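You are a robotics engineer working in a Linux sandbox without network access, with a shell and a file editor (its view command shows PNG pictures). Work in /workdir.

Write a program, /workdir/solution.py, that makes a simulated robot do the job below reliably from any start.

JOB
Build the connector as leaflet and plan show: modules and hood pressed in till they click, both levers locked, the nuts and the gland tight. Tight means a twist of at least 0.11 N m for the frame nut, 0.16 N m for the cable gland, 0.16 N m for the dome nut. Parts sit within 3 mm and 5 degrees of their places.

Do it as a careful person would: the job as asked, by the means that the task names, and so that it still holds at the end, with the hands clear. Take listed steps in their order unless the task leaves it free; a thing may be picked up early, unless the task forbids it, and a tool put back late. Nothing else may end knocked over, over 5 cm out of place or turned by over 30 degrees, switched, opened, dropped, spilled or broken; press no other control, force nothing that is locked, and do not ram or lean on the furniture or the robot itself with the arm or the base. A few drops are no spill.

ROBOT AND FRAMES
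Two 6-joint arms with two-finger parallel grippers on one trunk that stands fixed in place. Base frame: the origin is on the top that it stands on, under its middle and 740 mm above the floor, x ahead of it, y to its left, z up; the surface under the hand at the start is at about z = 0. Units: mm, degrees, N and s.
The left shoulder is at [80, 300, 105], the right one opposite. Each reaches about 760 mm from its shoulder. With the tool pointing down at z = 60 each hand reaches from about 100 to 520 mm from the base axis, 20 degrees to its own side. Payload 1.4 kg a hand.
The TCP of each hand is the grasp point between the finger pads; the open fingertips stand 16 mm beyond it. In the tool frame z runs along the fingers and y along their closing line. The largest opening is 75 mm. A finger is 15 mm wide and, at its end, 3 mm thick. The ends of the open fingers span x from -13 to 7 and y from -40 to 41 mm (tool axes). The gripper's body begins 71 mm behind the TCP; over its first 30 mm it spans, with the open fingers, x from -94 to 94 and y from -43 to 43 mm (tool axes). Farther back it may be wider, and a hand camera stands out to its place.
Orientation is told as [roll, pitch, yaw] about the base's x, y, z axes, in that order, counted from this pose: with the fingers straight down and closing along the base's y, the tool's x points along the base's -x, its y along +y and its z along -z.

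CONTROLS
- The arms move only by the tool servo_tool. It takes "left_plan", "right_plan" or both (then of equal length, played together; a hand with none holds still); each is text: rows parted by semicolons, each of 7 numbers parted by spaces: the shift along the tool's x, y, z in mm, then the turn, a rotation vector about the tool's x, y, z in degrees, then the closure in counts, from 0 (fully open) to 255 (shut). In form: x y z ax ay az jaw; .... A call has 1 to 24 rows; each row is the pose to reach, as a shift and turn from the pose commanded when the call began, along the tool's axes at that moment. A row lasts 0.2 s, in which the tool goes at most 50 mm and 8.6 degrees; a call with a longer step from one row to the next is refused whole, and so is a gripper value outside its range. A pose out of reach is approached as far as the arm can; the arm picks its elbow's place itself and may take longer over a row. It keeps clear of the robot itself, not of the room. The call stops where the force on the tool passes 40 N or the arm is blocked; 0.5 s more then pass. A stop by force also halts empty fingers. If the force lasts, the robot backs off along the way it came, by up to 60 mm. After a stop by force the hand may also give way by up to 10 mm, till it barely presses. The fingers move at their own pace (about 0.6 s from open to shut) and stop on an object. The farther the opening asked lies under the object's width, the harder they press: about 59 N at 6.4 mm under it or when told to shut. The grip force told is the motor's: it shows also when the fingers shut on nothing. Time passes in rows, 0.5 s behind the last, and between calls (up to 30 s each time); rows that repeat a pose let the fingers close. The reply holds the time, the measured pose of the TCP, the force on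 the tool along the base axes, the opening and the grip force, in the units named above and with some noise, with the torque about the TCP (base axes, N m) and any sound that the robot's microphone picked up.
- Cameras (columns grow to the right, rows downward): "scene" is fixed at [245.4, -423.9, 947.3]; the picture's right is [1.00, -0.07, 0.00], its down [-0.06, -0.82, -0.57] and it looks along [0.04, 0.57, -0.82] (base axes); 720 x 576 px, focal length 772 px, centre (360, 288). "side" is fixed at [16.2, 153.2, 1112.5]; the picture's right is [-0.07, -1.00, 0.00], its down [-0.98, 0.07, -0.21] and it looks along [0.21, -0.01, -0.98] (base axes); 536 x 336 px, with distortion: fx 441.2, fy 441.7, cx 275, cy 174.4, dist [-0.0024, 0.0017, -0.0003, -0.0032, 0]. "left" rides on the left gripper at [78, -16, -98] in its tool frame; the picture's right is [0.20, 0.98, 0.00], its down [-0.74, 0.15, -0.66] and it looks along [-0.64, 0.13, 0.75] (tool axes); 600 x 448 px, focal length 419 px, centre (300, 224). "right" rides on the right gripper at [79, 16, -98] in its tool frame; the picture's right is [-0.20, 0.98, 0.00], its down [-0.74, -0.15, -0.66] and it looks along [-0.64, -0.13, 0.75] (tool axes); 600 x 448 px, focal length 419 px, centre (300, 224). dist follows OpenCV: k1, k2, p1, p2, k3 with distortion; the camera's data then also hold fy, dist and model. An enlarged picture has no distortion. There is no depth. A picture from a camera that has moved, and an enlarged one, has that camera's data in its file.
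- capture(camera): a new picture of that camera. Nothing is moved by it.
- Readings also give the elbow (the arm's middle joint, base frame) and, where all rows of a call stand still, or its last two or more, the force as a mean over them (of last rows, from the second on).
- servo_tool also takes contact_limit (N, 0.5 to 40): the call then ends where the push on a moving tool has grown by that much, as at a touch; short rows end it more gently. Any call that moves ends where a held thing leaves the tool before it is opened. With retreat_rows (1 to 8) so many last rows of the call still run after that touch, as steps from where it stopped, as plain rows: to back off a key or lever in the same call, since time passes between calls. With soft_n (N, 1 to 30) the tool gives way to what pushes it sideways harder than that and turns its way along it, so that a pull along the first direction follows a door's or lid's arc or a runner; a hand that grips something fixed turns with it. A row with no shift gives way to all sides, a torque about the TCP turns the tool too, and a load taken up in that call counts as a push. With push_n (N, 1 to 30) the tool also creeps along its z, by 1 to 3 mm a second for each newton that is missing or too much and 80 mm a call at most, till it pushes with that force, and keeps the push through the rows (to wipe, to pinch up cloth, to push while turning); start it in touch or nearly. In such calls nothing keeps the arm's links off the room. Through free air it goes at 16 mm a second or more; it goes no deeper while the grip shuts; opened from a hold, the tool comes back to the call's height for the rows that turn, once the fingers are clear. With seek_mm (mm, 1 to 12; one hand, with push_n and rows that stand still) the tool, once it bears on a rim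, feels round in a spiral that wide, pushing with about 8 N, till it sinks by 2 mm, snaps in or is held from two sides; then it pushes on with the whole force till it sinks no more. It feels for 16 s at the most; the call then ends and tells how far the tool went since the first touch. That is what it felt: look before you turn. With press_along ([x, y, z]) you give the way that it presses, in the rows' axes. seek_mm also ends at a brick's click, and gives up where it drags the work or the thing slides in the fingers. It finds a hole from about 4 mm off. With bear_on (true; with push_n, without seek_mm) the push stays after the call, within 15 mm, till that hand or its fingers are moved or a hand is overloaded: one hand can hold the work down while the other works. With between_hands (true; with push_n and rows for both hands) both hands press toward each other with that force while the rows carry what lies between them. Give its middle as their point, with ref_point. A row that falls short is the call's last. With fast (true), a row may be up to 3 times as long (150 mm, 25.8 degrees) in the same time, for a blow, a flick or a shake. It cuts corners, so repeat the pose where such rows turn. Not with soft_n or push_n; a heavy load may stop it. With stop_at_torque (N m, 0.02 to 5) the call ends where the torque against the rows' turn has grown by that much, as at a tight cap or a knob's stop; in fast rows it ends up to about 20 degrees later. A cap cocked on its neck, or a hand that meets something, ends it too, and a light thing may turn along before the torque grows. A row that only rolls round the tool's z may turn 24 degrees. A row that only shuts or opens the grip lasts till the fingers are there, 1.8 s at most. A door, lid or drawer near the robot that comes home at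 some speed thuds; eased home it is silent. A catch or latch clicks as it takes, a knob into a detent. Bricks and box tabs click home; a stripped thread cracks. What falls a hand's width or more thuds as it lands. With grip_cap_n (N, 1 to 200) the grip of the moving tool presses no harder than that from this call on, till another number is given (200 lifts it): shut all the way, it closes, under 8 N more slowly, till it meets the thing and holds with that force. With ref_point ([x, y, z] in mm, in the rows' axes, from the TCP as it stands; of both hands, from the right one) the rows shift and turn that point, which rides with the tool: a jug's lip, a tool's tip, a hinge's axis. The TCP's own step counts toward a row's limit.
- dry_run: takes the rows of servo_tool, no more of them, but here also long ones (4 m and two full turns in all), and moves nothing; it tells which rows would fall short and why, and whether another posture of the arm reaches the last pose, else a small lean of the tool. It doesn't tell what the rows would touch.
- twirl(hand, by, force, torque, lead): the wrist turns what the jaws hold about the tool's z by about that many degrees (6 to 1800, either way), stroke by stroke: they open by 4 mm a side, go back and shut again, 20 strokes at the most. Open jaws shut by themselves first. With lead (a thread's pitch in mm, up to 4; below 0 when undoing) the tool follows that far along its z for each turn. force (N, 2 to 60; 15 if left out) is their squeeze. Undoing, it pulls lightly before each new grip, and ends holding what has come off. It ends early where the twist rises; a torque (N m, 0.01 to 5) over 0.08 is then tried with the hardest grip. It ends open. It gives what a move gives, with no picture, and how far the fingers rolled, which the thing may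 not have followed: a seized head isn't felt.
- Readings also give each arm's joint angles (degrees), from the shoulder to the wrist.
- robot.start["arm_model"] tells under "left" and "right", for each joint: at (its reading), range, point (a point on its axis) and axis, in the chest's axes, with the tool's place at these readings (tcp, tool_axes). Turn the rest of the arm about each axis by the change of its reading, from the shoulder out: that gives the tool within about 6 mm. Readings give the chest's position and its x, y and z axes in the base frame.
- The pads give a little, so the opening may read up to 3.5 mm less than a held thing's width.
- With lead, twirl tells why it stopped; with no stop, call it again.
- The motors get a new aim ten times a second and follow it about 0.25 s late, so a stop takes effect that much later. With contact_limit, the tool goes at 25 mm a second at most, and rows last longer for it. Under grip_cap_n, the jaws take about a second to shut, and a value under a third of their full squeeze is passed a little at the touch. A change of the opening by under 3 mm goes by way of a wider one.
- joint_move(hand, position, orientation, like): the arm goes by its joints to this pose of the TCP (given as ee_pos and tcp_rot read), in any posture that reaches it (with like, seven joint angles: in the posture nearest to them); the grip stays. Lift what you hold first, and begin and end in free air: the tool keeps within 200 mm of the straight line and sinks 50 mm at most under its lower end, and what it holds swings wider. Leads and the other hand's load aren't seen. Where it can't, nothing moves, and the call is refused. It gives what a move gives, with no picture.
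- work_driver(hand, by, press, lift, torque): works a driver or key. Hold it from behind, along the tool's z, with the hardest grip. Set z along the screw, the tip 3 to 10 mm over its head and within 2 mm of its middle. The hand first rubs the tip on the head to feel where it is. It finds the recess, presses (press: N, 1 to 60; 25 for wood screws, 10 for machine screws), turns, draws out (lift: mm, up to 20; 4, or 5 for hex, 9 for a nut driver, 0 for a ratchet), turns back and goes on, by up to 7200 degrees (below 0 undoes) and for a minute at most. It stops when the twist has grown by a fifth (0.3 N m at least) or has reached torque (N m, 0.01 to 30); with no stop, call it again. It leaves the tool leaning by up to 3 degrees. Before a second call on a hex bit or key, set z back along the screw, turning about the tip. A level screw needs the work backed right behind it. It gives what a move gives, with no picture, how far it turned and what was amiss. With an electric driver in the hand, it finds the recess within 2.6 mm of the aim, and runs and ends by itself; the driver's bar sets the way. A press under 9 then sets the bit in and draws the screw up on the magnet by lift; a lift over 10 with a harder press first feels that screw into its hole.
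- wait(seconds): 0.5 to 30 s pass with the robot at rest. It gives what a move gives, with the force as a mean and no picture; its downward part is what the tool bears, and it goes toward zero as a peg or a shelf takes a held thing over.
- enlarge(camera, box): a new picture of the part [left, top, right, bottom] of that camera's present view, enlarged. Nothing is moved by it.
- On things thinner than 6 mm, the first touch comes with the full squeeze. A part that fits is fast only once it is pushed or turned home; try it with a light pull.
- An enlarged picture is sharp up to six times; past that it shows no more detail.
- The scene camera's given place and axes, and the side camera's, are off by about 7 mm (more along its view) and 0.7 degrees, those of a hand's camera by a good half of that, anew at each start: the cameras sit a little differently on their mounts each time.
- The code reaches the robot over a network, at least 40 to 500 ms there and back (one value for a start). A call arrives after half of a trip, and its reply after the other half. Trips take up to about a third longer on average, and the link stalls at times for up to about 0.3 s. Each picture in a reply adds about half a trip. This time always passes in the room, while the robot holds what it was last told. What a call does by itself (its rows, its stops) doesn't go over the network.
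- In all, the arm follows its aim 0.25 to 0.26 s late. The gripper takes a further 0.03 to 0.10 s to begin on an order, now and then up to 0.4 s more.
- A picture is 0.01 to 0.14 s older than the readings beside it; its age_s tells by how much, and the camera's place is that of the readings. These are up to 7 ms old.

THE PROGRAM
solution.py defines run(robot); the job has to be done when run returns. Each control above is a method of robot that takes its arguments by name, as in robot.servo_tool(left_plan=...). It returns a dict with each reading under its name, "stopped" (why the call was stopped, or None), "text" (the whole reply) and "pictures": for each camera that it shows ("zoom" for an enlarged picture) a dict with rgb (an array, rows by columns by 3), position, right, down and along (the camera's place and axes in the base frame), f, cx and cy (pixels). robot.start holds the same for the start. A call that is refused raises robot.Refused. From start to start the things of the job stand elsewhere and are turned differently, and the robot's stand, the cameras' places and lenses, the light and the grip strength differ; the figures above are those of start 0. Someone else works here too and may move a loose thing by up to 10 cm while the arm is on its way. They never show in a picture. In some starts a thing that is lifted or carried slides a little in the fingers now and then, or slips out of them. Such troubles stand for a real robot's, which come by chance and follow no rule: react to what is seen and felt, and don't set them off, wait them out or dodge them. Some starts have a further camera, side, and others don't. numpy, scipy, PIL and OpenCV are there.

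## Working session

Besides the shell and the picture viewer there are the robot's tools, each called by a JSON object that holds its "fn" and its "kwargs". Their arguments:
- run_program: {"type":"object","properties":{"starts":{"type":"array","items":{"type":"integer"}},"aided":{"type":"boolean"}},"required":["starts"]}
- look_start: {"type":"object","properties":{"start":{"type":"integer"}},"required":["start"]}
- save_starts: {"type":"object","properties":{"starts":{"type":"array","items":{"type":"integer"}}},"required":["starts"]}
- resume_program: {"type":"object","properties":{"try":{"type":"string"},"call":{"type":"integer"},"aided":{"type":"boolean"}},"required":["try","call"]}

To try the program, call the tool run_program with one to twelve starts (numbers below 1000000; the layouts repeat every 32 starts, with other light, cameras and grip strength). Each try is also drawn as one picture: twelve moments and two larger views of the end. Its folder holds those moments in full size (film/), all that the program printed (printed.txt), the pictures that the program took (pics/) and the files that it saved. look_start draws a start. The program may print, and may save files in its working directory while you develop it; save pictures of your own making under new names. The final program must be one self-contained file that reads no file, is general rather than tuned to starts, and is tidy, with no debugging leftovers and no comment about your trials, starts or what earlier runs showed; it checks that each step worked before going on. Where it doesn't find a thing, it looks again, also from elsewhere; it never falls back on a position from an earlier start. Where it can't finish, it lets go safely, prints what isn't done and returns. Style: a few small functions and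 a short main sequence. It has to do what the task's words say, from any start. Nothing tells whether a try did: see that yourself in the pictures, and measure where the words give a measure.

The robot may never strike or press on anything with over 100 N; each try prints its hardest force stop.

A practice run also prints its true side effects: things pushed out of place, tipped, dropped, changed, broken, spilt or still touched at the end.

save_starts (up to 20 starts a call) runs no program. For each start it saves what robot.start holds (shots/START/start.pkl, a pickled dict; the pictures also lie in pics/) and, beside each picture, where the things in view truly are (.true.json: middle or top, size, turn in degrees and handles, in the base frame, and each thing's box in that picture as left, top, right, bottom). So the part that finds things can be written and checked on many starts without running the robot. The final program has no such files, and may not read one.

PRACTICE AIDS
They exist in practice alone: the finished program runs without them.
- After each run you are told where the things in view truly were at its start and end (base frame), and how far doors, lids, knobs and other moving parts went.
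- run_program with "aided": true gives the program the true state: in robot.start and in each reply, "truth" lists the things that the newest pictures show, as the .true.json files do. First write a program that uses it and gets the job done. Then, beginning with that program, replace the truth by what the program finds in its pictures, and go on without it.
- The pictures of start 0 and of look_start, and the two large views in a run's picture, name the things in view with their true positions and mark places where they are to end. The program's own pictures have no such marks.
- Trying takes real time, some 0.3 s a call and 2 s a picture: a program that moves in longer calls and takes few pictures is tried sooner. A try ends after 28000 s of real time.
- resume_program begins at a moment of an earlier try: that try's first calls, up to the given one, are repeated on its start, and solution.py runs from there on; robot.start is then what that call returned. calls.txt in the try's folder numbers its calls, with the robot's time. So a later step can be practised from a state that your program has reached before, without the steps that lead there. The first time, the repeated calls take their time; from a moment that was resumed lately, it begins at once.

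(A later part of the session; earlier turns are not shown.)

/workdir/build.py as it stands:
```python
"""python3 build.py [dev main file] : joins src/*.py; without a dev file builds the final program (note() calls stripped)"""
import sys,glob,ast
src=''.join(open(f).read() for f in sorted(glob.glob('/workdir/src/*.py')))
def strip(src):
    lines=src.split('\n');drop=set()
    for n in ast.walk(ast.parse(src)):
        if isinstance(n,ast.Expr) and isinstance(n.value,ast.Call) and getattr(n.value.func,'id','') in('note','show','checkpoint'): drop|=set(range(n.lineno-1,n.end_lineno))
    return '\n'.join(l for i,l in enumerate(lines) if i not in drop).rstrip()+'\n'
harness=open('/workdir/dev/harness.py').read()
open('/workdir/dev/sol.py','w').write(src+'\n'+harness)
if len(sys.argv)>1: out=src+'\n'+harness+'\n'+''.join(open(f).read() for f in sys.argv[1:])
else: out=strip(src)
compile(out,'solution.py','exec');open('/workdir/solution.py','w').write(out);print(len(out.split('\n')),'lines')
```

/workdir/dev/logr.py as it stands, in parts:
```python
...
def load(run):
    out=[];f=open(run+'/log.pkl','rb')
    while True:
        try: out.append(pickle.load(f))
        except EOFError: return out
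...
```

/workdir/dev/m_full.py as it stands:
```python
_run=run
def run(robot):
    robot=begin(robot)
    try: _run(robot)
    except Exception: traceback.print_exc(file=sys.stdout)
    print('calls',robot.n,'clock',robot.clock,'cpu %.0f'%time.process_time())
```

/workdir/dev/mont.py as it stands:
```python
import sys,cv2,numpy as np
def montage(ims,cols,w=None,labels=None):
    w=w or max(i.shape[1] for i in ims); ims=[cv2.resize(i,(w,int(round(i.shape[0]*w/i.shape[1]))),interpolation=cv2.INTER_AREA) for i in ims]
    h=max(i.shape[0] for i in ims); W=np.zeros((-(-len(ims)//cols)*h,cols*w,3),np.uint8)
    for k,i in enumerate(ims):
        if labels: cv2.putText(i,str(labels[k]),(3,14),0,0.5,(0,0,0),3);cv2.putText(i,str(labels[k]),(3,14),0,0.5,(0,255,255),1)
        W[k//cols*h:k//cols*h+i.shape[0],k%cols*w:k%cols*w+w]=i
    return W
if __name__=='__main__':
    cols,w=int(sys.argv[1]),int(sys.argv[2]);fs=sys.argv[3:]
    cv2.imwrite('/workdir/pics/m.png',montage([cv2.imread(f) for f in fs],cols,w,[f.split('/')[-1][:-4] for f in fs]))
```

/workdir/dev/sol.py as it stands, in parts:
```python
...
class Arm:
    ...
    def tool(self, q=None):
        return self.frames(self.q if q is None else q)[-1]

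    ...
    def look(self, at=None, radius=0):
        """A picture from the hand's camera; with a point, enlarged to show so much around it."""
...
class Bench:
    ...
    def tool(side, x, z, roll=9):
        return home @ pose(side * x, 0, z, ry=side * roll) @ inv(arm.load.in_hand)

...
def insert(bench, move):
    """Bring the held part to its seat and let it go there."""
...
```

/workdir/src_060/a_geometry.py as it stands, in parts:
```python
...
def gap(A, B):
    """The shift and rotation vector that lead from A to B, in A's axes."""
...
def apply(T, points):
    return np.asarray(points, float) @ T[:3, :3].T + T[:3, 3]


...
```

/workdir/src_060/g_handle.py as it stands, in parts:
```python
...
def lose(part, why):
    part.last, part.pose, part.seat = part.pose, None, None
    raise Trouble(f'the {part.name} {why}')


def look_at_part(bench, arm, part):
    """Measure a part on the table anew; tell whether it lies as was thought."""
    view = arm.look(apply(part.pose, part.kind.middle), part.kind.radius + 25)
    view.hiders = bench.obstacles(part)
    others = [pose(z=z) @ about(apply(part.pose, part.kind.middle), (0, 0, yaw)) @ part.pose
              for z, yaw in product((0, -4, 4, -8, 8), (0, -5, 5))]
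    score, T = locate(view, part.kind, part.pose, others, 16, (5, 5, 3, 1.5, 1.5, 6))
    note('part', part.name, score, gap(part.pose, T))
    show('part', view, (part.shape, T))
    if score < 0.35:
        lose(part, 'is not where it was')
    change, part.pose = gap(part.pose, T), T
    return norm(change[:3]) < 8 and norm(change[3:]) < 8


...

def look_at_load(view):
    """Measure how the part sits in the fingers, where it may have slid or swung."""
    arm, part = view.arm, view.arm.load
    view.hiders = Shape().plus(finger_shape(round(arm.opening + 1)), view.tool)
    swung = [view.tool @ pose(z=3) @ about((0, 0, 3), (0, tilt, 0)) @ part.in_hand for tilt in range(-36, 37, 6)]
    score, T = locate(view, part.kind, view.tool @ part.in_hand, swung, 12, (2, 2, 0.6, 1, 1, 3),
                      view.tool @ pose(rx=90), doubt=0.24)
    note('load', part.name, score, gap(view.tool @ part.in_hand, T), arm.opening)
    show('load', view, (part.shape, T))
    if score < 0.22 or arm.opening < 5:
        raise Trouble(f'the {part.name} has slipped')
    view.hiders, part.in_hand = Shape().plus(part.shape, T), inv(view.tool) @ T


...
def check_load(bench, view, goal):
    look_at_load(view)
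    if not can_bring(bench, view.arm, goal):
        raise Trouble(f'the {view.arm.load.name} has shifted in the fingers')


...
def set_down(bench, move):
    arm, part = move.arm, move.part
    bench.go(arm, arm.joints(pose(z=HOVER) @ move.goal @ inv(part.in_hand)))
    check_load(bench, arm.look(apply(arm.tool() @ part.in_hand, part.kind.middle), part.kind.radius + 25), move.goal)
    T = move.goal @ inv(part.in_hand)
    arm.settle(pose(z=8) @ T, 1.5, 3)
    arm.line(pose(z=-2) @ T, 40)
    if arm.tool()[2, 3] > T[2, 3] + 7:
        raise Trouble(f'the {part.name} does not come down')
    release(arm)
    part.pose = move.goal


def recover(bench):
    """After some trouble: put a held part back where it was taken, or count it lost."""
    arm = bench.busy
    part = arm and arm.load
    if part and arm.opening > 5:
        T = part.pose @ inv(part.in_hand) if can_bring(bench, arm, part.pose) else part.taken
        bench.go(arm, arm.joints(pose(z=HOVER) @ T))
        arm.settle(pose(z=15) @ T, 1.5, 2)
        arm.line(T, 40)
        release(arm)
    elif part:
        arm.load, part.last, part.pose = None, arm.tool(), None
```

```bash
cd /workdir && grep -E "^#(18[2-9]|19[0-9]|20[0-9]|21[0-9]) " runs/060_start189/dbg.txt | cut -c1-240; python3 dev/mont.py 3 420 runs/060_start211/s0551_part.jpg runs/060_start211/s0575_part.jpg runs/060_start211/s0759_part.jpg runs/060_start189/s0131_part.jpg runs/060_start189/s0185_load.jpg runs/060_start189/s0175_part.jpg; cat dev/harness.py
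```

```text
#182 drive 1 {} [70.7 139.3 34.8] [1.50 0.60 0.90] 38.40 {}
#182 gripped 38.40 36.70 [-0.22 -1.46 0.49 0.15 0.03 0.10] [1.50 0.60 0.90]
#183 drive 3 {} [76.4 139.3 74.6] [0.20 -0.30 -3.90] 37.20 {}
#184 drive 9 {} [116.6 97.6 78.9] [0.40 -0.30 0.20] 37.20 {}
#185 load frame 0.65 [-0.24 11.6 -0.87 35.6 0.72 1.25] 37.20
#186 drive 7 {} [116.5 85.0 40.5] [-0.90 5.10 0.30] 37.20 {}
#187 drive 1 {} [116.9 85.1 40.2] [0.00 1.70 -0.80] 37.20 {}
#188 drive 1 {} [116.1 85.8 40.2] [1.40 -2.90 -0.20] 37.20 {}
#189 drive 2 {} [116.3 87.8 39.2] [0.60 -2.30 2.20] 37.20 {}
#190 drive 1 {} [116.3 87.8 39.5] [-0.80 -0.50 -0.20] 48.00 {}
#191 drive 3 {} [118.2 63.1 71.3] [0.80 -4.10 -0.20] 48.00 {}
#191 move frame True frame right (36.7, 46.7) 9.00 40.12 9.00 [284.5 -7.88 59.5]
#192 drive 22 {} [407.9 300.1 503.3] [1.30 -1.40 4.90] 48.00 {}
#193 drive 1 {} [409.5 -300.5 502.4] [-0.10 0.10 0.50] 72.30 {}
#194 drive 19 {} [122.8 85.9 77.9] [0.30 -2.20 -0.80] 72.30 {}
#195 part frame 0.97 [-0.81 -0.76 4.17 -0.97 -0.83 -0.16]
#196 drive 1 {} [121.7 85.8 77.3] [1.70 5.40 2.10] 46.40 {}
#198 drive 1 {} [123.7 85.0 74.0] [0.20 2.50 1.10] 46.40 {}
#199 drive 1 {} [122.9 89.3 56.5] [-0.30 0.60 0.70] 46.40 {}
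#200 drive 1 {} [123.3 88.3 53.9] [-0.70 -1.60 0.40] 46.40 {}
#201 drive 1 {} [123.2 93.7 35.7] [-0.10 0.00 0.50] 46.40 {}
#202 drive 1 {} [123.1 92.2 35.1] [0.20 4.20 0.90] 46.40 {}
#202 grasp miss [0.47 -0.25 0.18 -0.15 0.14 0.01] [0.20 4.20 0.90]
#203 drive 1 {} [122.7 92.4 33.9] [0.20 1.20 0.90] 36.80 {}
#203 gripped 36.80 36.70 [0.49 0.13 1.42 -0.07 0.14 -0.09] [0.20 1.20 0.90]
#204 drive 3 {} [124.6 90.9 72.8] [-0.80 -3.20 -3.50] 36.80 {}
#205 drive 14 {} [285.0 -13.5 131.7] [0.90 0.60 -0.70] 36.80 {}
#206 load frame 0.75 [0.06 0.39 2.28 0.12 -0.05 -0.09] 36.80
#206 work 0.71 [0.87 0.20 1.56 0.02 -0.03 0.03]
#207 drive 2 {} [286.1 -12.4 104.9] [-2.40 -3.40 -2.10] 36.80 {}
#208 drive 1 {} [286.6 -12.4 104.8] [-1.50 -2.10 -1.60] 36.80 {}
#209 drive 1 {} [286.8 -11.8 105.8] [2.40 3.20 -1.00] 36.80 {}
#210 load frame 0.80 [-0.07 0.69 0.31 0.61 0.08 0.05] 36.80
#210 work 0.80 [1.38 0.60 1.87 0.03 -0.02 0.02]
#211 drive 1 {} [286.8 -11.7 105.0] [2.30 4.30 1.40] 36.80 {}
#212 drive 1 {} [287.3 -12.4 100.3] [1.40 1.40 -0.80] 36.80 {}
#213 drive 1 {} [286.6 -12.3 103.0] [0.30 0.00 -1.60] 36.80 {}
#214 drive 1 {} [287.8 -11.3 105.7] [2.20 2.70 -0.40] 36.80 {}
#215 drive 1 {} [287.7 -11.0 104.5] [0.10 1.00 -1.00] 36.80 {}
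#216 drive 1 {} [286.2 -12.2 97.1] [2.10 2.70 -0.40] 36.80 {}
#216 lower 13.17 12.25 [0.77 0.53 12.2 -0.14 -0.01 0.01] [2.10 2.70 -0.40]
#217 drive 1 {} [286.5 -11.7 94.8] [-1.50 -0.20 -1.00] 36.80 {}
#217 lower 7.33 9.93 [0.37 0.08 9.93 -0.04 0.19 0.08] [-1.50 -0.20 -1.00]
#218 drive 2 {} [286.6 -12.1 86.9] [-0.10 -0.30 0.00] 36.80 {}
#218 lower 1.50 2.01 [0.25 0.58 2.01 0.16 0.09 -0.00] [-0.10 -0.30 0.00]
#219 drive 1 {} [287.1 -11.8 87.0] [-1.20 -0.50 -1.10] 47.80 {}
# ==== dev harness
import sys, pickle, time, io, os, traceback
sys.path.insert(0,'/workdir/dev')
from logr import Log
DEV={'out':None,'robot':None,'n':0}
def _fmt(a):
    if isinstance(a,(float,np.floating)): return '%.2f'%a
    if isinstance(a,np.ndarray): return '['+' '.join(('%.2f'%v if abs(v)<10 else '%.1f'%v) for v in a.ravel())+']'
    return str(a)
def note(*a):
    print(('#%d '%DEV['robot'].n if DEV['robot'] else '')+' '.join(_fmt(x) for x in a),file=DEV['out'] or sys.stdout,flush=True)
def draw(view,items,k=1):
    im=cv2.resize(view.rgb[:,:,::-1],None,fx=k,fy=k,interpolation=cv2.INTER_CUBIC)
    for i,(shape,T) in enumerate(items):
        if T is None: continue
        for u in view.samples(view.edges(shape,T),T)[1]: cv2.circle(im,tuple(((u+.5)*k*16-8).astype(int).tolist()),10,((0,255,0),(255,0,255),(0,255,255))[i%3],-1,cv2.LINE_AA,4)
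    return im
def show(name,view,*items):
    if DEV['robot']:
        cv2.imwrite('s%04d_%s.jpg'%(DEV['robot'].n,name),draw(view,items))
        with open('views.pkl','ab') as f: pickle.dump(dict(n=DEV['robot'].n,name=name,png=cv2.imencode('.png',view.rgb)[1],f=view.f,c=view.centre,camera=view.camera,tool=view.tool,q=view.q,opening=view.arm.opening,hand=view.arm.name,poses=[T for _,T in items]),f)
def saved_views(run):
    f=open(f'/workdir/runs/{run}/views.pkl','rb')
    while True:
        try: d=pickle.load(f)
        except EOFError: return
        yield d
def as_view(d):
    v=View(dict(rgb=cv2.imdecode(d['png'],1),f=d['f'],cx=d['c'][0]+.5,cy=d['c'][1]+.5),d['camera']);v.tool=d['tool'];v.q=d['q'];v.arm=type('A',(),dict(opening=d['opening'],name=d['hand']))
    v.free=~v.cover(finger_shape(round(d['opening'])),v.tool,3);return v
class _P(pickle.Pickler):
    def persistent_id(s,o):
        if o is DEV['robot']: return 'robot'
        if isinstance(o,dict) and 'pictures' in o: return 'none'
        if isinstance(o,(Shape,)) or type(o).__name__=='Kind':
            for k,v in globals().items():
                if v is o: return 'G'+k
            for k,v in KINDS.items():
                if v is o: return 'K'+k
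        if isinstance(o,type) and o.__name__ in globals() and globals()[o.__name__] is o and o.__module__==Arm.__module__: return 'G'+o.__name__
class _U(pickle.Unpickler):
    def persistent_load(s,k): return DEV['robot'] if k=='robot' else None if k=='none' else KINDS[k[1:]] if k[0]=='K' else KINDS[k[1:].lower()+' module'].shape if k[1:] in('POWER','AIR','SIGNAL') else globals()[k[1:]]
def checkpoint(name,bench):
    if DEV['robot']:
        with open('ck_%s.pkl'%name,'wb') as f: _P(f).dump(bench)
        note('CHECKPOINT',name,'clock',DEV['robot'].clock,'cpu',time.process_time())
def restore(path):
    b=_U(open(path,"rb")).load();b.shunned=[];b.barred=getattr(b,"barred",[])
    return b
def begin(robot,n=0):
    robot=Log(robot);robot.n=n;DEV.update(out=open('dbg.txt','w'),robot=robot);return robot
NAMES={'module frame':'frame','connector hood':'hood','cable gland':'gland','sealing bung':'bung'}
def start_no(): return int(os.getcwd().split('start')[-1].split('_')[0])
def true_base(lay):
    from ortho import BY
    return pose(348.5,-231,rz=45) if lay==15 else pose(283,-10 if lay==26 else BY[lay])
def from_truth(bench,lay):
    TR=pickle.load(open('/workdir/truth_all.pkl','rb'))[lay];W=bench.base.pose@inv(true_base(lay))
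    bench.fixtures=[t for t in bench.fixtures if t.name!='unsurveyed']
    for t in TR:
        n=NAMES.get(t['name'],t['name'])
        if n in KINDS: bench.parts.append(Part(KINDS[n],W@pose(*t['centre'][:2],t['foot_top_z'][0],rz=t['yaw']-90*(n in('frame','hood')))))
        if n in('leaflet','module plan'): bench.fixtures.append(Thing(n,LEAFLET if n=='leaflet' else PLAN,W@pose(*t['centre'][:2],rz=t['yaw']+90)@pose(-t['size'][1]/2)))
def resume(robot,path,n):
    robot=begin(robot,n);bench=restore(path)
    for a in bench.arms:
        if a.name+'_ee_pos' in robot.start: a.read(robot.start)
        if a.name+'_ee_pos' in robot.start: a.anchor()
    return robot,bench
def extras(r):
    d={k:(v[:110] if isinstance(v,str) else v) for k,v in r.items() if not any(k.startswith(x) for x in('left_','right_','chest','text','pictures','truth','left joints','right joints','stopped in','clock','arm_model','head')) and v is not None}
    w=DEV.get('watch')
    if w and 'truth' in r: d['T']=[(*map(int,t['centre']),*((t['now'],) if 'now' in t else (int(t['yaw']),t['tilt']))) for t in r['truth'] if any(n in t['name'] for n in w) and t['centre'][2]>30]
    return d
def offline(run,ck):
    R=type('R',(),dict(n=0,Refused=Exception));DEV['robot']=R;b=restore(f'/workdir/runs/{run}/ck_{ck}.pkl');DEV['robot']=None;return b
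def why(bench,arm,q,opening=None):
    hand,links=arm.balls(q,opening);balls=np.vstack([hand,links[6:]-(0,0,0,8)]);out=[]
    for n,s,T in [('mast',MAST,np.eye(4))]+[(t.name,t.shape,t.pose) for t in bench.fixtures+bench.parts if t.pose is not None]:
        d=Shape().plus(s,T).distance(balls[:,:3])-balls[:,3];out.append((round(d.min(),1),n,int(d.argmin())-len(hand)))
    o=bench.other(arm);return sorted(out)[:3],round(ball_gap(balls,np.vstack(o.balls(o.q))[-51:])-10),round(ball_gap(hand,links[:9])+10),round(spare(q))
```

View /workdir/pics/m.png

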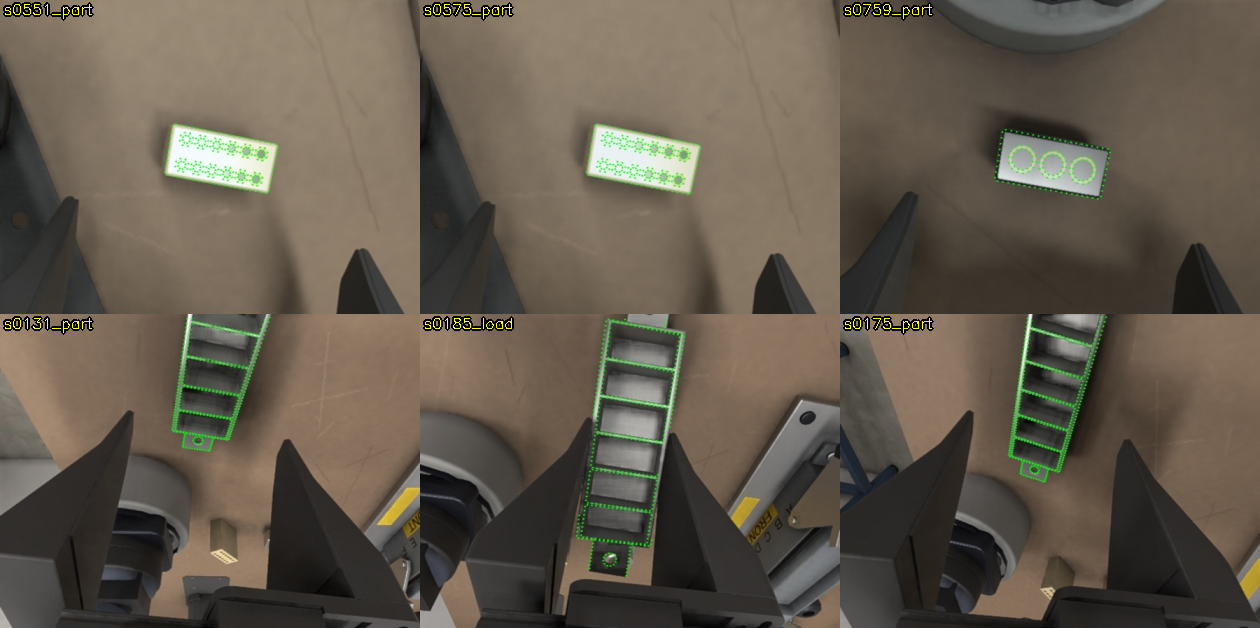

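```bash
cd /workdir && cat dev/logr.py; cat > /tmp/l.py <<'E'
import sys,pickle,numpy as np
sys.path.insert(0,'/workdir/dev')
f=open('/workdir/runs/060_start189/log.pkl','rb');L=[]
while True:
    try: L.append(pickle.load(f))
    except Exception as e: break
print(len(L),type(L[0]),len(L[0]))
for e in L[141:150]:
    print(str(e)[:1500]);print()
E
python3 /tmp/l.py | cut -c1-1500 | head -60
```

```text
import pickle,sys,atexit,time,numpy as np
np.set_printoptions(precision=2,suppress=True,linewidth=200)
class Log:
    """wraps the robot, logs every call to log.pkl"""
    def __init__(s,robot):
        s.r=robot;s.start=robot.start;s.Refused=robot.Refused;s.n=0;s.f=open('log.pkl','wb');s.tag='';s.put('start',{},robot.start)
    def put(s,name,kw,r):
        d={k:v for k,v in r.items() if k!='pictures'}
        d['pictures']={c:{k:v for k,v in p.items() if k!='rgb'} for c,p in r.get('pictures',{}).items()}
        pickle.dump((s.n,name,kw,d,s.tag),s.f);s.f.flush();s.last=r;s.clock=r.get('clock',s.__dict__.get('clock',0))
    def __getattr__(s,name):
        def call(**kw):
            s.n+=1
            r=getattr(s.r,name)(**kw);s.put(name,kw,r);return r
        return call
def load(run):
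    out=[];f=open(run+'/log.pkl','rb')
    while True:
        try: out.append(pickle.load(f))
        except EOFError: return out
def views(run):
    import cv2,glob
    out=[];last=None
    for n,name,kw,d,tag in load(run):
        if 'left_ee_pos' in d: last=d
        if name=='start': continue
        for c,p in d['pictures'].items():
            out.append(dict(p,n=n,cam=kw.get('camera'),zoom=c=='zoom',file=f'{run}/pics/{n:03d}_{c}.png',read=last,tag=tag,truth=d.get('truth')))
    fs=sorted([f for f in glob.glob(run+'/pics/*.png') if not f.split('/')[-1].startswith('000_')],key=lambda f:int(f.split('/')[-1].split('_')[0]))
    for v,f in zip(out,fs): v['file']=f
    return out
def rgb(v):
    import cv2
    if 'rgb' not in v: v['rgb']=cv2.imread(v['file'])[:,:,::-1].copy()
    return v
1081 <class 'tuple'> 5
(141, 'servo_tool', {'left_plan': '0.000 0.000 0.000 0.000 0.000 0.000 255'}, {'stopped': None, 'text': "clock: 252.4\nleft_ee_pos: [63.4, 119.0, 31.8]\nleft_tcp_rot: [-2.7, -10.2, -100.8]\nleft_contact_force: [0.0, 0.7, 0.4]\nleft_mean force: [-0.27, 1.09, 0.07]\nleft_ft_torque: [-0.01, 0.0, 0.0]\nleft_grip_width: 36.6\nleft_grasp_force: 55.9\nleft_joint angles: [87.4, -16.2, 0.0, 139.1, 47.9, 85.0, -13.1]\nleft_elbow: [56.4, 354.1, 358.5]\nright_ee_pos: [408.8, -300.4, 502.1]\nright_tcp_rot: [1.0, -85.2, -1.0]\nright_contact_force: [-0.6, -0.1, 0.2]\nright_mean force: [-0.11, 0.14, 0.78]\nright_ft_torque: [0.03, 0.08, 0.03]\nright_grip_width: 72.5\nright_grasp_force: 0.1\nright_joint angles: [-0.1, -12.4, 0.0, 62.5, 44.7, 89.9, 0.1]\nright_elbow: [24.4, -299.1, 363.1]\nleft joints allow a turn about the tool's z of: [110.0, 0.0]\nchest position: [-0.1, -0.1, 105.1]\nchest axes: [[1.0, 0.0, 0.0], [0.0, 1.0, 0.0], [0.0, 0.0, 1.0]]", 'clock': 252.4, 'left_ee_pos':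 [63.4, 119.0, 31.8], 'left_tcp_rot': [-2.7, -10.2, -100.8], 'left_contact_force': [0.0, 0.7, 0.4], 'left_mean force': [-0.27, 1.09, 0.07], 'left_ft_torque': [-0.01, 0.0, 0.0], 'left_grip_width': 36.6, 'left_grasp_force': 55.9, 'left_joint angles': [87.4, -16.2, 0.0, 139.1, 47.9, 85.0, -13.1], 'left_elbow': [56.4, 354.1, 358.5], 'right_ee_pos': [408.8, -300.4, 502.1], 'right_tcp_rot': [1.0, -85.2, -1.0], 'right_contact_force': [-0.6, -0.1, 0.2], 'right_mean force': [-0.11, 0.14, 0.78], 'right_ft_torque': [0.03, 0.08, 

(142, 'servo_tool', {'left_plan': '-2.395 -0.504 -15.230 0.062 0.000 0.092 255;-4.794 -1.008 -30.460 0.124 0.001 0.184 255;-7.195 -1.512 -45.689 0.186 0.001 0.276 255'}, {'stopped': None, 'text': "clock: 253.6\nleft_ee_pos: [66.3, 121.5, 66.7]\nleft_tcp_rot: [-2.5, -9.0, -101.7]\nleft_contact_force: [0.9, 1.4, -9.9]\nleft_ft_torque: [-0.44, 0.03, -0.09]\nleft_grip_width: 36.5\nleft_grasp_force: 55.3\nleft_joint angles: [87.1, -17.9, 0.0, 132.0, 57.8, 85.3, -14.4]\nleft_elbow: [59.0, 362.6, 356.1]\nright_ee_pos: [408.8, -300.4, 502.1]\nright_tcp_rot: [1.0, -85.2, -1.0]\nright_contact_force: [0.7, 0.0, 1.7]\nright_ft_torque: [-0.04, 0.03, -0.03]\nright_grip_width: 72.5\nright_grasp_force: 0.0\nright_joint angles: [-0.1, -12.4, 0.0, 62.5, 44.7, 89.9, 0.1]\nright_elbow: [24.4, -299.1, 363.1]\nleft joints allow a turn about the tool's z of: [110.0, -150.0]\nchest position: [-0.1, -0.1, 105.1]\nchest axes: [[1.0, 0.0, 0.0], [0.0, 1.0, 0.0], [0.0, 0.0, 1.0]]", 'clock': 253.6, 'left_ee_pos': [66.3, 121.5, 66.7], 'left_tcp_rot': [-2.5, -9.0, -101.7], 'left_contact_force': [0.9, 1.4, -9.9], 'left_ft_torque': [-0.44, 0.03, -0.09], 'left_grip_width': 36.5, 'left_grasp_force': 55.3, 'left_joint angles': [87.1, -17.9, 0.0, 132.0, 57.8, 85.3, -14.4], 'left_elbow': [59.0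, 362.6, 356.1], 'right_ee_pos': [408.8, -300.4, 502.1], 'right_tcp_rot': [1.0, -85.2, -1.0], 'right_contact_force': [0.7, 0.0, 1.7], 'right_ft_torque': [-0.04, 0.03, -0.03], 'right_grip_width': 72.5, 'right_grasp_force': 0.0

(143, 'servo_tool', {'left_plan': '-2.002 0.100 -9.027 -0.083 -0.034 0.100 255;-5.343 -0.020 -30.335 -0.275 -0.112 0.333 255;-6.878 -1.046 -61.084 -0.549 -0.221 0.664 255;-14.299 26.591 -63.362 -1.245 -0.691 -2.080 255;-29.438 53.287 -63.240 -1.744 -1.020 -3.969 255;-43.795 80.353 -62.882 -2.182 -1.298 -5.535 255;-60.269 106.374 -63.368 -2.509 -1.498 -6.648 255;-73.949 133.930 -61.628 -2.842 -1.694 -7.740 255;-87.692 161.273 -62.778 -3.132 -1.861 -8.663 255;-100.396 189.297 -64.269 -3.410 -2.015 -9.516 255;-109.957 218.554 -63.093 -3.702 -2.172 -10.392 255;-114.515 239.479 -60.645 -3.916 -2.284 -11.018 255;-113.796 241.206 -52.410 -3.926 -2.289 -11.050 255'}, {'stopped': None, 'text': "clock: 257.0\nleft_ee_pos: [258.7, -22.2, 143.5]\nleft_tcp_rot: [-5.8, -9.6, -88.0]\nleft_contact_force: [-2.5, -2.0, 5.2]\nleft_ft_torque: [0.25, 0.19, 0.17]\nleft_grip_width: 36.8\nleft_grasp_force: 56.5\nleft_joint angles: [57.3, 28.6, 0.0, 63.5, 82.5, 80.1, -30.7]\nleft_elbow: [140.4, 174.4, 336.2]\nright_ee_pos: [408.8, -300.4, 502.1]\nright_tcp_rot: [1.0, -85.2, -1.0]\nright_contact_force: [1.9, 0.3, 1.1]\nright_ft_torque: [-0.02, 0.03, 0.01]\nright_grip_width: 72.5\nright_grasp_force: 0.1\nright_joint angles: [-0.1, -12.4, 0.0, 62.5, 44.7, 89.9, 0.1]\nright_elbow: [24.4, -299.1, 363.1]\nleft joints allow a turn about the tool's z of: [80.0, -160.0]\nchest position: [-0.1, -0.1, 105.1]\nchest axes: [[1.0, 0.0, 0.0], [0.0, 1.0, 0.0], [0.0, 0.0, 1.0]]", 'clock': 257.0, 'left_ee_pos': [258.7

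(144, 'joint_move', {'hand': 'left', 'position': [258.7, -22.2, 143.5], 'orientation': [-5.8, -9.6, -88.0], 'like': [57.3, 28.6, 0.0, 63.5, 82.5, 80.1, -30.7]}, {'stopped': None, 'text': 'clock: 257.8\nleft_ee_pos: [256.0, -22.0, 144.1]\nleft_tcp_rot: [-6.4, -9.6, -88.0]\nleft_contact_force: [1.2, -2.2, 0.2]\nleft_ft_torque: [0.03, -0.01, -0.03]\nleft_grip_width: 36.8\nleft_grasp_force: 55.9\nleft_joint angles: [57.5, 28.6, 0.0, 63.4, 82.9, 79.6, -30.6]\nleft_elbow: [140.4, 174.4, 336.2]\nright_ee_pos: [408.8, -300.4, 502.1]\nright_tcp_rot: [1.0, -85.2, -1.0]\nright_contact_force: [-0.6, 0.3, 0.2]\nright_ft_torque: [0.0, 0.0, 0.02]\nright_grip_width: 72.5\nright_grasp_force: 0.0\nright_joint angles: [-0.1, -12.4, 0.0, 62.5, 44.7, 89.9, 0.1]\nright_elbow: [24.4, -299.1, 363.1]\nchest position: [-0.1, -0.1, 105.1]\nchest axes: [[1.0, 0.0, 0.0], [0.0, 1.0, 0.0], [0.0, 0.0, 1.0]]', 'clock': 257.8, 'left_ee_pos': [256.0, -22.0, 144.1], 'left_tcp_rot': [-6.4, -9.6, -88.0], 'left_contact_force': [1.2, -2.2, 0.2], 'left_ft_torque': [0.03, -0.01, -0.03], 'left_grip_width': 36.8, 'left_grasp_force': 55.9, 'left_joint angles': [57.5, 28.6, 0.0, 63.4, 82.9, 79.6, -30.6], 'left_elbow': [140.4, 174.4, 336.2], 'right_ee_pos': [408.8, -300.4, 502.1], 'right_tcp_rot': [1.0, -85.2, -1.0], 'right_contact_force': [-0.6, 0.3, 0.2], 'right_ft_torque': [0.0, 0.0, 0.02], 'right_grip_width': 72.5, 'right_grasp_force': 0.0, 'right_joint angles': [-0.1, -12.4, 0.0, 62.5, 44.7, 89.9, 0.1], 'right_elbow'

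(145, 'servo_tool', {'left_plan': '-4.788 13.910 9.127 -1.949 -0.897 0.987 255;-7.248 26.701 17.349 -3.899 -1.366 1.703 255'}, {'stopped': None, 'text': "clock: 259.0\nleft_ee_pos: [259.0, -24.0, 140.5]\nleft_tcp_rot: [-5.9, -10.3, -87.9]\nleft_contact_force: [-4.9, -0.9, 6.8]\nleft_ft_torque: [0.39, 0.15, 0.25]\nleft_grip_width: 36.8\nleft_grasp_force: 55.8\nleft_joint angles: [57.3, 28.4, 0.0, 64.6, 81.2, 79.7, -30.7]\nleft_elbow: [137.1, 178.7, 339.4]\nright_ee_pos: [408.8, -300.5, 502.1]\nright_tcp_rot: [1.0, -85.2, -1.0]\nright_contact_force: [-1.1, 0.1, 0.4]\nright_ft_torque: [-0.03, 0.0, 0.0]\nright_grip_width: 72.5\nright_grasp_force: 0.0\nright_joint angles: [-0.1, -12.4, 0.0, 62.5, 44.7, 89.9, 0.1]\nright_elbow: [24.4, -299.1, 363.1]\nleft joints allow a turn about the tool's z of: [80.0, -160.0]\nchest position: [-0.1, -0.1, 105.1]\nchest axes: [[1.0, 0.0, 0.0001], [0.0, 1.0, 0.0], [-0.0001, 0.0, 1.0]]", 'clock': 259.0, 'left_ee_pos': [259.0, -24.0, 140.5], 'left_tcp_rot': [-5.9, -10.3, -87.9], 'left_contact_force': [-4.9, -0.9, 6.8], 'left_ft_torque': [0.39, 0.15, 0.25], 'left_grip_width': 36.8, 'left_grasp_force': 55.8, 'left_joint angles': [57.3, 28.4, 0.0, 64.6, 81.2, 79.7, -30.7], 'left_elbow': [137.1, 178.7, 339.4], 'right_ee_pos': [408.8, -300.5, 502.1], 'right_tcp_rot': [1.0, -85.2, -1.0], 'right_contact_force': [-1.1, 0.1, 0.4], 'right_ft_torque': [-0.03, 0.0, 0.0], 'right_grip_width': 72.5, 'right_grasp_force': 0.0, 'right_joint angles': [-0.1, -12.4, 0.0

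(146, 'joint_move', {'hand': 'left', 'position': [259.0, -24.0, 140.5], 'orientation': [-5.9, -10.3, -87.9], 'like': [57.3, 28.4, 0.0, 64.6, 81.2, 79.7, -30.7]}, {'stopped': None, 'text': 'clock: 259.8\nleft_ee_pos: [257.8, -22.8, 141.5]\nleft_tcp_rot: [-6.4, -10.3, -87.6]\nleft_contact_force: [-0.7, 0.5, -0.7]\nleft_ft_torque: [0.04, 0.02, 0.01]\nleft_grip_width: 36.8\nleft_grasp_force: 56.1\nleft_joint angles: [57.1, 28.3, 0.0, 64.5, 81.6, 79.2, -30.5]\nleft_elbow: [139.6, 179.0, 337.8]\nright_ee_pos: [408.8, -300.4, 502.1]\nright_tcp_rot: [1.0, -85.2, -1.0]\nright_contact_force: [-0.3, 1.1, 0.6]\nright_ft_torque: [0.02, 0.02, 0.01]\nright_grip_width: 72.5\nright_grasp_force: 0.0\nright_joint angles: [-0.1, -12.4, 0.0, 62.5, 44.7, 89.9, 0.1]\nright_elbow: [24.4, -299.1, 363.1]\nchest position: [-0.1, -0.1, 105.1]\nchest axes: [[1.0, 0.0, 0.0], [0.0, 1.0, 0.0], [0.0, 0.0, 1.0]]', 'clock': 259.8, 'left_ee_pos': [257.8, -22.8, 141.5], 'left_tcp_rot': [-6.4, -10.3, -87.6], 'left_contact_force': [-0.7, 0.5, -0.7], 'left_ft_torque': [0.04, 0.02, 0.01], 'left_grip_width': 36.8, 'left_grasp_force': 56.1, 'left_joint angles': [57.1, 28.3, 0.0, 64.5, 81.6, 79.2, -30.5], 'left_elbow': [139.6, 179.0, 337.8], 'right_ee_pos': [408.8, -300.4, 502.1], 'right_tcp_rot': [1.0, -85.2, -1.0], 'right_contact_force': [-0.3, 1.1, 0.6], 'right_ft_torque': [0.02, 0.02, 0.01], 'right_grip_width': 72.5, 'right_grasp_force': 0.0, 'right_joint angles': [-0.1, -12.4, 0.0, 62.5, 44.7, 89.9, 0.1], 'right_e

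(147, 'servo_tool', {'left_plan': '-5.745 26.211 14.592 -3.937 -0.606 1.745 255'}, {'stopped': None, 'text': "clock: 260.5\nleft_ee_pos: [259.7, -23.6, 140.2]\nleft_tcp_rot: [-6.0, -10.3, -87.6]\nleft_contact_force: [-3.3, 1.3, 4.4]\nleft_ft_torque: [0.34, 0.29, 0.15]\nleft_grip_width: 36.8\nleft_grasp_force: 56.2\nleft_joint angles: [57.1, 28.4, 0.0, 64.7, 81.1, 79.6, -30.5]\nleft_elbow: [136.8, 178.9, 334.8]\nright_ee_pos: [408.9, -300.5, 502.0]\nright_tcp_rot: [1.0, -85.2, -1.1]\nright_contact_force: [0.3, 0.6, 0.1]\nright_ft_torque: [0.0, 0.02, 0.03]\nright_grip_width: 72.5\nright_grasp_force: 0.1\nright_joint angles: [-0.1, -12.4, 0.0, 62.5, 44.7, 89.9, 0.1]\nright_elbow: [24.4, -299.1, 363.1]\nleft joints allow a turn about the tool's z of: [80.0, -160.0]\nchest position: [-0.1, -0.1, 105.1]\nchest axes: [[1.0, 0.0, 0.0001], [0.0, 1.0, 0.0], [-0.0001, 0.0, 1.0]]", 'clock': 260.5, 'left_ee_pos': [259.7, -23.6, 140.2], 'left_tcp_rot': [-6.0, -10.3, -87.6], 'left_contact_force': [-3.3, 1.3, 4.4], 'left_ft_torque': [0.34, 0.29, 0.15], 'left_grip_width': 36.8, 'left_grasp_force': 56.2, 'left_joint angles': [57.1, 28.4, 0.0, 64.7, 81.1, 79.6, -30.5], 'left_elbow': [136.8, 178.9, 334.8], 'right_ee_pos': [408.9, -300.5, 502.0], 'right_tcp_rot': [1.0, -85.2, -1.1], 'right_contact_force': [0.3, 0.6, 0.1], 'right_ft_torque': [0.0, 0.02, 0.03], 'right_grip_width': 72.5, 'right_grasp_force': 0.1, 'right_joint angles': [-0.1, -12.4, 0.0, 62.5, 44.7, 89.9, 0.1], 'right_elbow': [24.4, 

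(148, 'joint_move', {'hand': 'left', 'position': [259.7, -23.6, 140.2], 'orientation': [-6.0, -10.3, -87.6], 'like': [57.1, 28.4, 0.0, 64.7, 81.1, 79.6, -30.5]}, {'stopped': None, 'text': 'clock: 261.3\nleft_ee_pos: [256.7, -22.9, 141.3]\nleft_tcp_rot: [-6.5, -10.3, -87.5]\nleft_contact_force: [-0.5, -0.3, -0.4]\nleft_ft_torque: [-0.01, 0.04, 0.01]\nleft_grip_width: 36.8\nleft_grasp_force: 55.8\nleft_joint angles: [57.2, 28.1, 0.0, 64.8, 81.5, 79.2, -30.4]\nleft_elbow: [137.0, 178.9, 338.0]\nright_ee_pos: [408.9, -300.4, 502.0]\nright_tcp_rot: [1.0, -85.2, -1.0]\nright_contact_force: [0.5, 0.0, 0.6]\nright_ft_torque: [0.01, 0.04, -0.01]\nright_grip_width: 72.5\nright_grasp_force: 0.0\nright_joint angles: [-0.1, -12.4, 0.0, 62.5, 44.7, 89.9, 0.1]\nright_elbow: [24.4, -299.1, 363.1]\nchest position: [-0.1, -0.1, 105.1]\nchest axes: [[1.0, 0.0, 0.0], [0.0, 1.0, 0.0], [0.0, 0.0, 1.0]]', 'clock': 261.3, 'left_ee_pos': [256.7, -22.9, 141.3], 'left_tcp_rot': [-6.5, -10.3, -87.5], 'left_contact_force': [-0.5, -0.3, -0.4], 'left_ft_torque': [-0.01, 0.04, 0.01], 'left_grip_width': 36.8, 'left_grasp_force': 55.8, 'left_joint angles': [57.2, 28.1, 0.0, 64.8, 81.5, 79.2, -30.4], 'left_elbow': [137.0, 178.9, 338.0], 'right_ee_pos': [408.9, -300.4, 502.0], 'right_tcp_rot': [1.0, -85.2, -1.0], 'right_contact_force': [0.5, 0.0, 0.6], 'right_ft_torque': [0.01, 0.04, -0.01], 'right_grip_width': 72.5, 'right_grasp_force': 0.0, 'right_joint angles': [-0.1, -12.4, 0.0, 62.5, 44.7, 89.9, 0.1], 'rig

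(149, 'servo_tool', {'left_plan': '-2.106 -0.913 -9.026 -0.493 -0.981 0.168 255;-6.111 -3.606 -30.211 -1.644 -3.274 0.565 255;-9.620 -8.495 -60.655 -3.673 -7.023 1.297 255;-10.759 -14.307 -91.120 -6.293 -11.481 2.264 255;-2.852 -41.828 -91.403 -5.854 -11.338 3.586 255;9.227 -70.090 -87.059 -5.147 -10.717 4.963 255;24.555 -96.400 -81.031 -4.488 -10.091 6.355 255;42.735 -120.328 -73.274 -3.880 -9.465 7.759 255;63.297 -141.539 -63.768 -3.321 -8.845 9.171 255;85.722 -159.804 -52.515 -2.811 -8.236 10.588 255;109.467 -175.003 -39.542 -2.350 -7.642 12.005 255;134.000 -187.127 -24.893 -1.935 -7.066 13.422 255;148.176 -189.651 -3.594 -1.174 -2.161 13.544 255;153.126 -187.042 24.622 -0.779 0.880 13.240 255;156.772 -185.209 45.959 -0.777 0.882 13.240 255;158.923 -184.441 54.987 -0.776 0.883 13.240 255'}, {'stopped': None, 'text': "clock: 266.5\nleft_ee_pos: [63.7, 118.7, 76.9]\nleft_tcp_rot: [-2.8, -10.4, -101.0]\nleft_contact_force: [0.4, -0.2, 0.9]\nleft_ft_torque: [0.1, -0.07, -0.02]\nleft_grip_width: 36.8\nleft_grasp_force: 55.9\nleft_joint angles: [87.3, -19.1, 0.0, 130.4, 59.2, 84.9, -13.5]\nleft_elbow: [57.8, 367.5, 355.4]\nright_ee_pos: [408.9, -300.4, 502.0]\nright_tcp_rot: [1.0, -85.2, -1.0]\nright_contact_force: [-0.9, -0.6, -0.3]\nright_ft_torque: [0.01, -0.02, 0.02]\nright_grip_width: 72.5\nright_grasp_force: 0.1\nright_joint angles: [-0.1, -12.4, 0.0, 62.5, 44.7, 89.9, 0.1]\nright_elbow: [24.4, -299.1, 363.1]\nleft joints allow a turn about the tool's z of: [110.0, -150.0]
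```

```bash
cd /workdir && cat > /tmp/e.py <<'E'
import sys
sys.path.insert(0,'dev'); from sub import *
sub('g_handle.py','''    if score < 0.35:
        lose(part, 'is not where it was')
    change, part.pose = gap(part.pose, T), T
    return norm(change[:3]) < 8 and norm(change[3:]) < 8
''','''    change = max(norm(gap(part.pose, T).reshape(2, 3), axis=1))
    if score < (0.2 if change < 5 else 0.35):  # glare can take a part's colour away
        lose(part, 'is not where it was')
    part.pose = T
    return change < 8
''')
sub('g_handle.py','''    check_load(bench, arm.look(apply(arm.tool() @ part.in_hand, part.kind.middle), part.kind.radius + 25), move.goal)
''','''    check_load(bench, view_of_load(arm), move.goal)
''')
sub('g_handle.py','''def look_at_load(view):
''','''def view_of_load(arm):
    return arm.look(apply(arm.tool() @ arm.load.in_hand, arm.load.kind.middle), arm.load.kind.radius + 25)


def look_at_load(view):
''')
sub('g_handle.py','''    if part and arm.opening > 5:
        T =''','''    if part and arm.opening > 5:
        with suppress(Trouble):
            look_at_load(view_of_load(arm))
        T =''')
E
python3 /tmp/e.py && sed -n 1,60p src/a_geometry.py && cat src/c_shapes.py | sed -n 60,138p
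```

```text
"""Build the modular connector with two arms and their hand cameras.

Every part is found by fitting its edges in the pictures. The same fits, on the fixed base, correct
the arms' readings. Poses are 4 x 4 matrices in the robot's frame; units are mm, degrees and N.
"""
import math
from collections import namedtuple
from contextlib import suppress
from functools import cached_property, lru_cache
from itertools import chain, product

import cv2
import numpy as np
from numpy.linalg import inv, norm
from scipy.spatial import ConvexHull
from scipy.spatial.distance import cdist


class Trouble(Exception):
    """A step did not work."""


class Missing(Trouble):
    """A part is nowhere to be seen."""


# ---------------------------------------------------------------- geometry

def pose(x=0, y=0, z=0, rx=0, ry=0, rz=0):
    """A shift and a rotation vector as a matrix."""
    angle = math.hypot(rx, ry, rz) or 1e-12
    a, b, c = float(rx) / angle, float(ry) / angle, float(rz) / angle
    s, k = math.sin(math.radians(angle)), 1 - math.cos(math.radians(angle))
    return np.array([(1 - k * (b * b + c * c), k * a * b - s * c, k * a * c + s * b, x),
                     (k * a * b + s * c, 1 - k * (a * a + c * c), k * b * c - s * a, y),
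                     (k * a * c - s * b, k * b * c + s * a, 1 - k * (a * a + b * b), z), (0, 0, 0, 1.0)])


def gap(A, B):
    """The shift and rotation vector that lead from A to B, in A's axes."""
    D = inv(A) @ B
    axis = np.array([D[2, 1] - D[1, 2], D[0, 2] - D[2, 0], D[1, 0] - D[0, 1]]) / 2
    sine = math.hypot(*axis) or 1e-12
    angle = math.atan2(sine, D.trace() / 2 - 1)
    turn = cv2.Rodrigues(D[:3, :3])[0].ravel() if angle > 3 else axis * angle / sine
    return np.concatenate([D[:3, 3], np.degrees(turn)])


def apply(T, points):
    return np.asarray(points, float) @ T[:3, :3].T + T[:3, 3]


def unit(v):
    return v / norm(v, axis=-1, keepdims=True)


def about(point, turn):
    """The motion that turns by a rotation vector about a point."""
    return pose(*point, *turn) @ pose(*-np.asarray(point, float))

    """A sort of part. It looks the same after a turn by period about its axis.

    Each grip is a width and a pose, along whose y the pads close; the first is the best. At the height clear
    above its seat the part touches nothing yet, and at the height release the fingers let it go.
    """

    def __init__(self, name, shape, colour, period, grips, clear, release):
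        self.name, self.shape, self.colour, self.period, self.grips = name, shape, colour, period, grips
        self.clear, self.release = clear, release
        self.spins = np.array([pose(rz=a) for a in range(0, 360, 180 if period == 180 else 30)])
        self.corners = np.vstack(shape.solids)
        self.middle = np.array([0, 0, self.corners[:, 2].max() / 2])
        self.radius = norm(self.corners - self.middle, axis=1).max()
        self.rests = [self.laid(turn) for turn in (pose(), pose(ry=90), pose(rx=180), pose(rz=90) @ pose(rx=90))]
        self.rests = self.rests[:4 if period == 180 else 3]
        self.twins = np.array([about(self.middle, (180, 0, 0))])  # poses that are easily mistaken for the true one
        if name == 'frame':
            self.twins = np.array([pose(y=y) for y in (-34, -17, 17, 34)])
        self.patterns = []  # how the contacts on its top look, if it has any
        self.slants = [self.laid(turn) for turn in (pose(ry=20), pose(rx=20), pose(ry=45), pose(ry=68))]

    def laid(self, turn):
        """The part turned so, on the level z = 0, with its middle over the origin."""
        x, y, _ = apply(turn, self.middle)
        return pose(-x, -y, -apply(turn, self.corners)[:, 2].min()) @ turn


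def module_kind(name, colour, diameters, contacts):
    """A sort of module, whose contacts are rings with these inner and outer diameters."""
    rings = [ring(d, 35.8, at, 8 if d < 5 else 14) for d in diameters for at in contacts]
    grips = [(30.6, pose(z=26)), (14, pose(z=26, rz=90)), (30.6, pose(z=14)),
             *[(35.8, pose(3, 0, 18, rx=90 * side)) for side in SIDES]]
    kind = Kind(name, Shape([box(14.1, 30.6, 0, 35.8)], rings, step=1.5), colour, 180, grips, 39, 11)
    zones = np.digitize(2 * norm(MODULE_TOP[..., None, :2] - contacts, axis=-1).min(-1), diameters)
    kind.patterns = [detail(zones == k)[4:-4, 4:-4] for k in (0, 1)]
    return kind


MODULE_TOP = np.dstack(np.meshgrid(np.linspace(-7, 7, 29), np.linspace(-15, 15, 61), 35.8))
KINDS = {kind.name: kind for kind in (
    Kind('hood', HOOD, 'grey', 180, [(50.2, pose(0, y, 36, rz=90)) for y in (0, 20, -20)], 41, 1),
    Kind('frame', FRAME, 'grey', 180, [(36.7, pose(0, y, 16, rz=90)) for y in (0, 25, -25)], 19, 3.5),
    Kind('bung', BUNG, 'red', 1, [(12.8, pose(z=33)), (17.9, pose(z=12))], 25, 3),
    Kind('frame nut', NUT, 'brass', 1, [(16, pose(z=17))], 16, 5),
    module_kind('air module', 'blue', (7.6, 9.3), [(0, 6.54 * j) for j in SIDES]),
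    module_kind('signal module', 'beige', (2.3, 4.1), [(3.62 * i, 4.36 * (j - 2.5)) for i in SIDES for j in range(6)]),
    module_kind('power module', 'black', (6, 7.85), [(0, 8.7 * j) for j in (-1, 0, 1)]),
    Kind('dome nut', DOME, 'black', 1, [(36, pose(z=13))], 33, 4),
    Kind('gland', GLAND, 'silver', 60, [(27, pose(z=30.5)), (34, pose(z=13))], 12, 3.8))}

# A finger's sections, from the tip back: z, least x, inner y and outer y (from the pad's face).
FINGER = np.array([(14.5, -5.9, 0, 2.8), (-12.4, -29.2, 0.8, 7.6), (-45, -58.9, 3, 21.2), (-56, -94, 3, 30), (-66, -94, 3, 37)])


def finger_section(z, side, opening, count=2):
    back, inner, outer = (np.interp(-z, -FINGER[:, 0], FINGER[:, k]) for k in (1, 2, 3))
    return [(x, side * (opening / 2 + y), z) for x in np.linspace(back, 6.3, count) for y in (inner, outer)]


@lru_cache(64)
def finger_shape(opening):
    """Both fingers and the body behind them, in the tool's frame; only the outline of their front parts is used for fits."""
    pieces = [finger_section(a, side, opening) + finger_section(b, side, opening)
              for a, b in zip(FINGER[:, 0], FINGER[1:, 0]) for side in SIDES]
    shape = Shape(pieces[:4], plain=[*pieces[4:], box(106, 100, -95, -66, (-41, 0))], step=1.5)
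    shape.edges = shape.edges[(np.abs(shape.edges[:, 5]) > 0.1) | (shape.edges[:, 2] > 10)] * np.r_[np.ones(12), 0]
    return shape


@lru_cache(64)
def hand_balls(opening, side):
    """Balls (x, y, z, radius) that fill the fingers, the gripper's body and the camera, in the tool's frame."""
    fingers = [(*p, 0) for z in (16, 10, 3, -4, -12, -21, -32, -45, -50, -56, -66) for i in SIDES
               for p in finger_section(z, i, opening, 3 + int((16 - z) / 10))]
    body = [(x, y, -84, 14) for x in range(-82, 9, 18) for y in (-31, -10, 10, 31)]
    camera = [(x, -16 * side, -104, 25 if x > 70 else 14) for x in (5, 30, 55, 80)]
    return np.array(fingers + body + camera + [(-44, 0, z, 38) for z in (-115, -145)], float)
```

```bash
cd /workdir && python3 build.py dev/m_full.py && rm -rf src_061 && cp -r src src_061
```

```text
2108 lines
```

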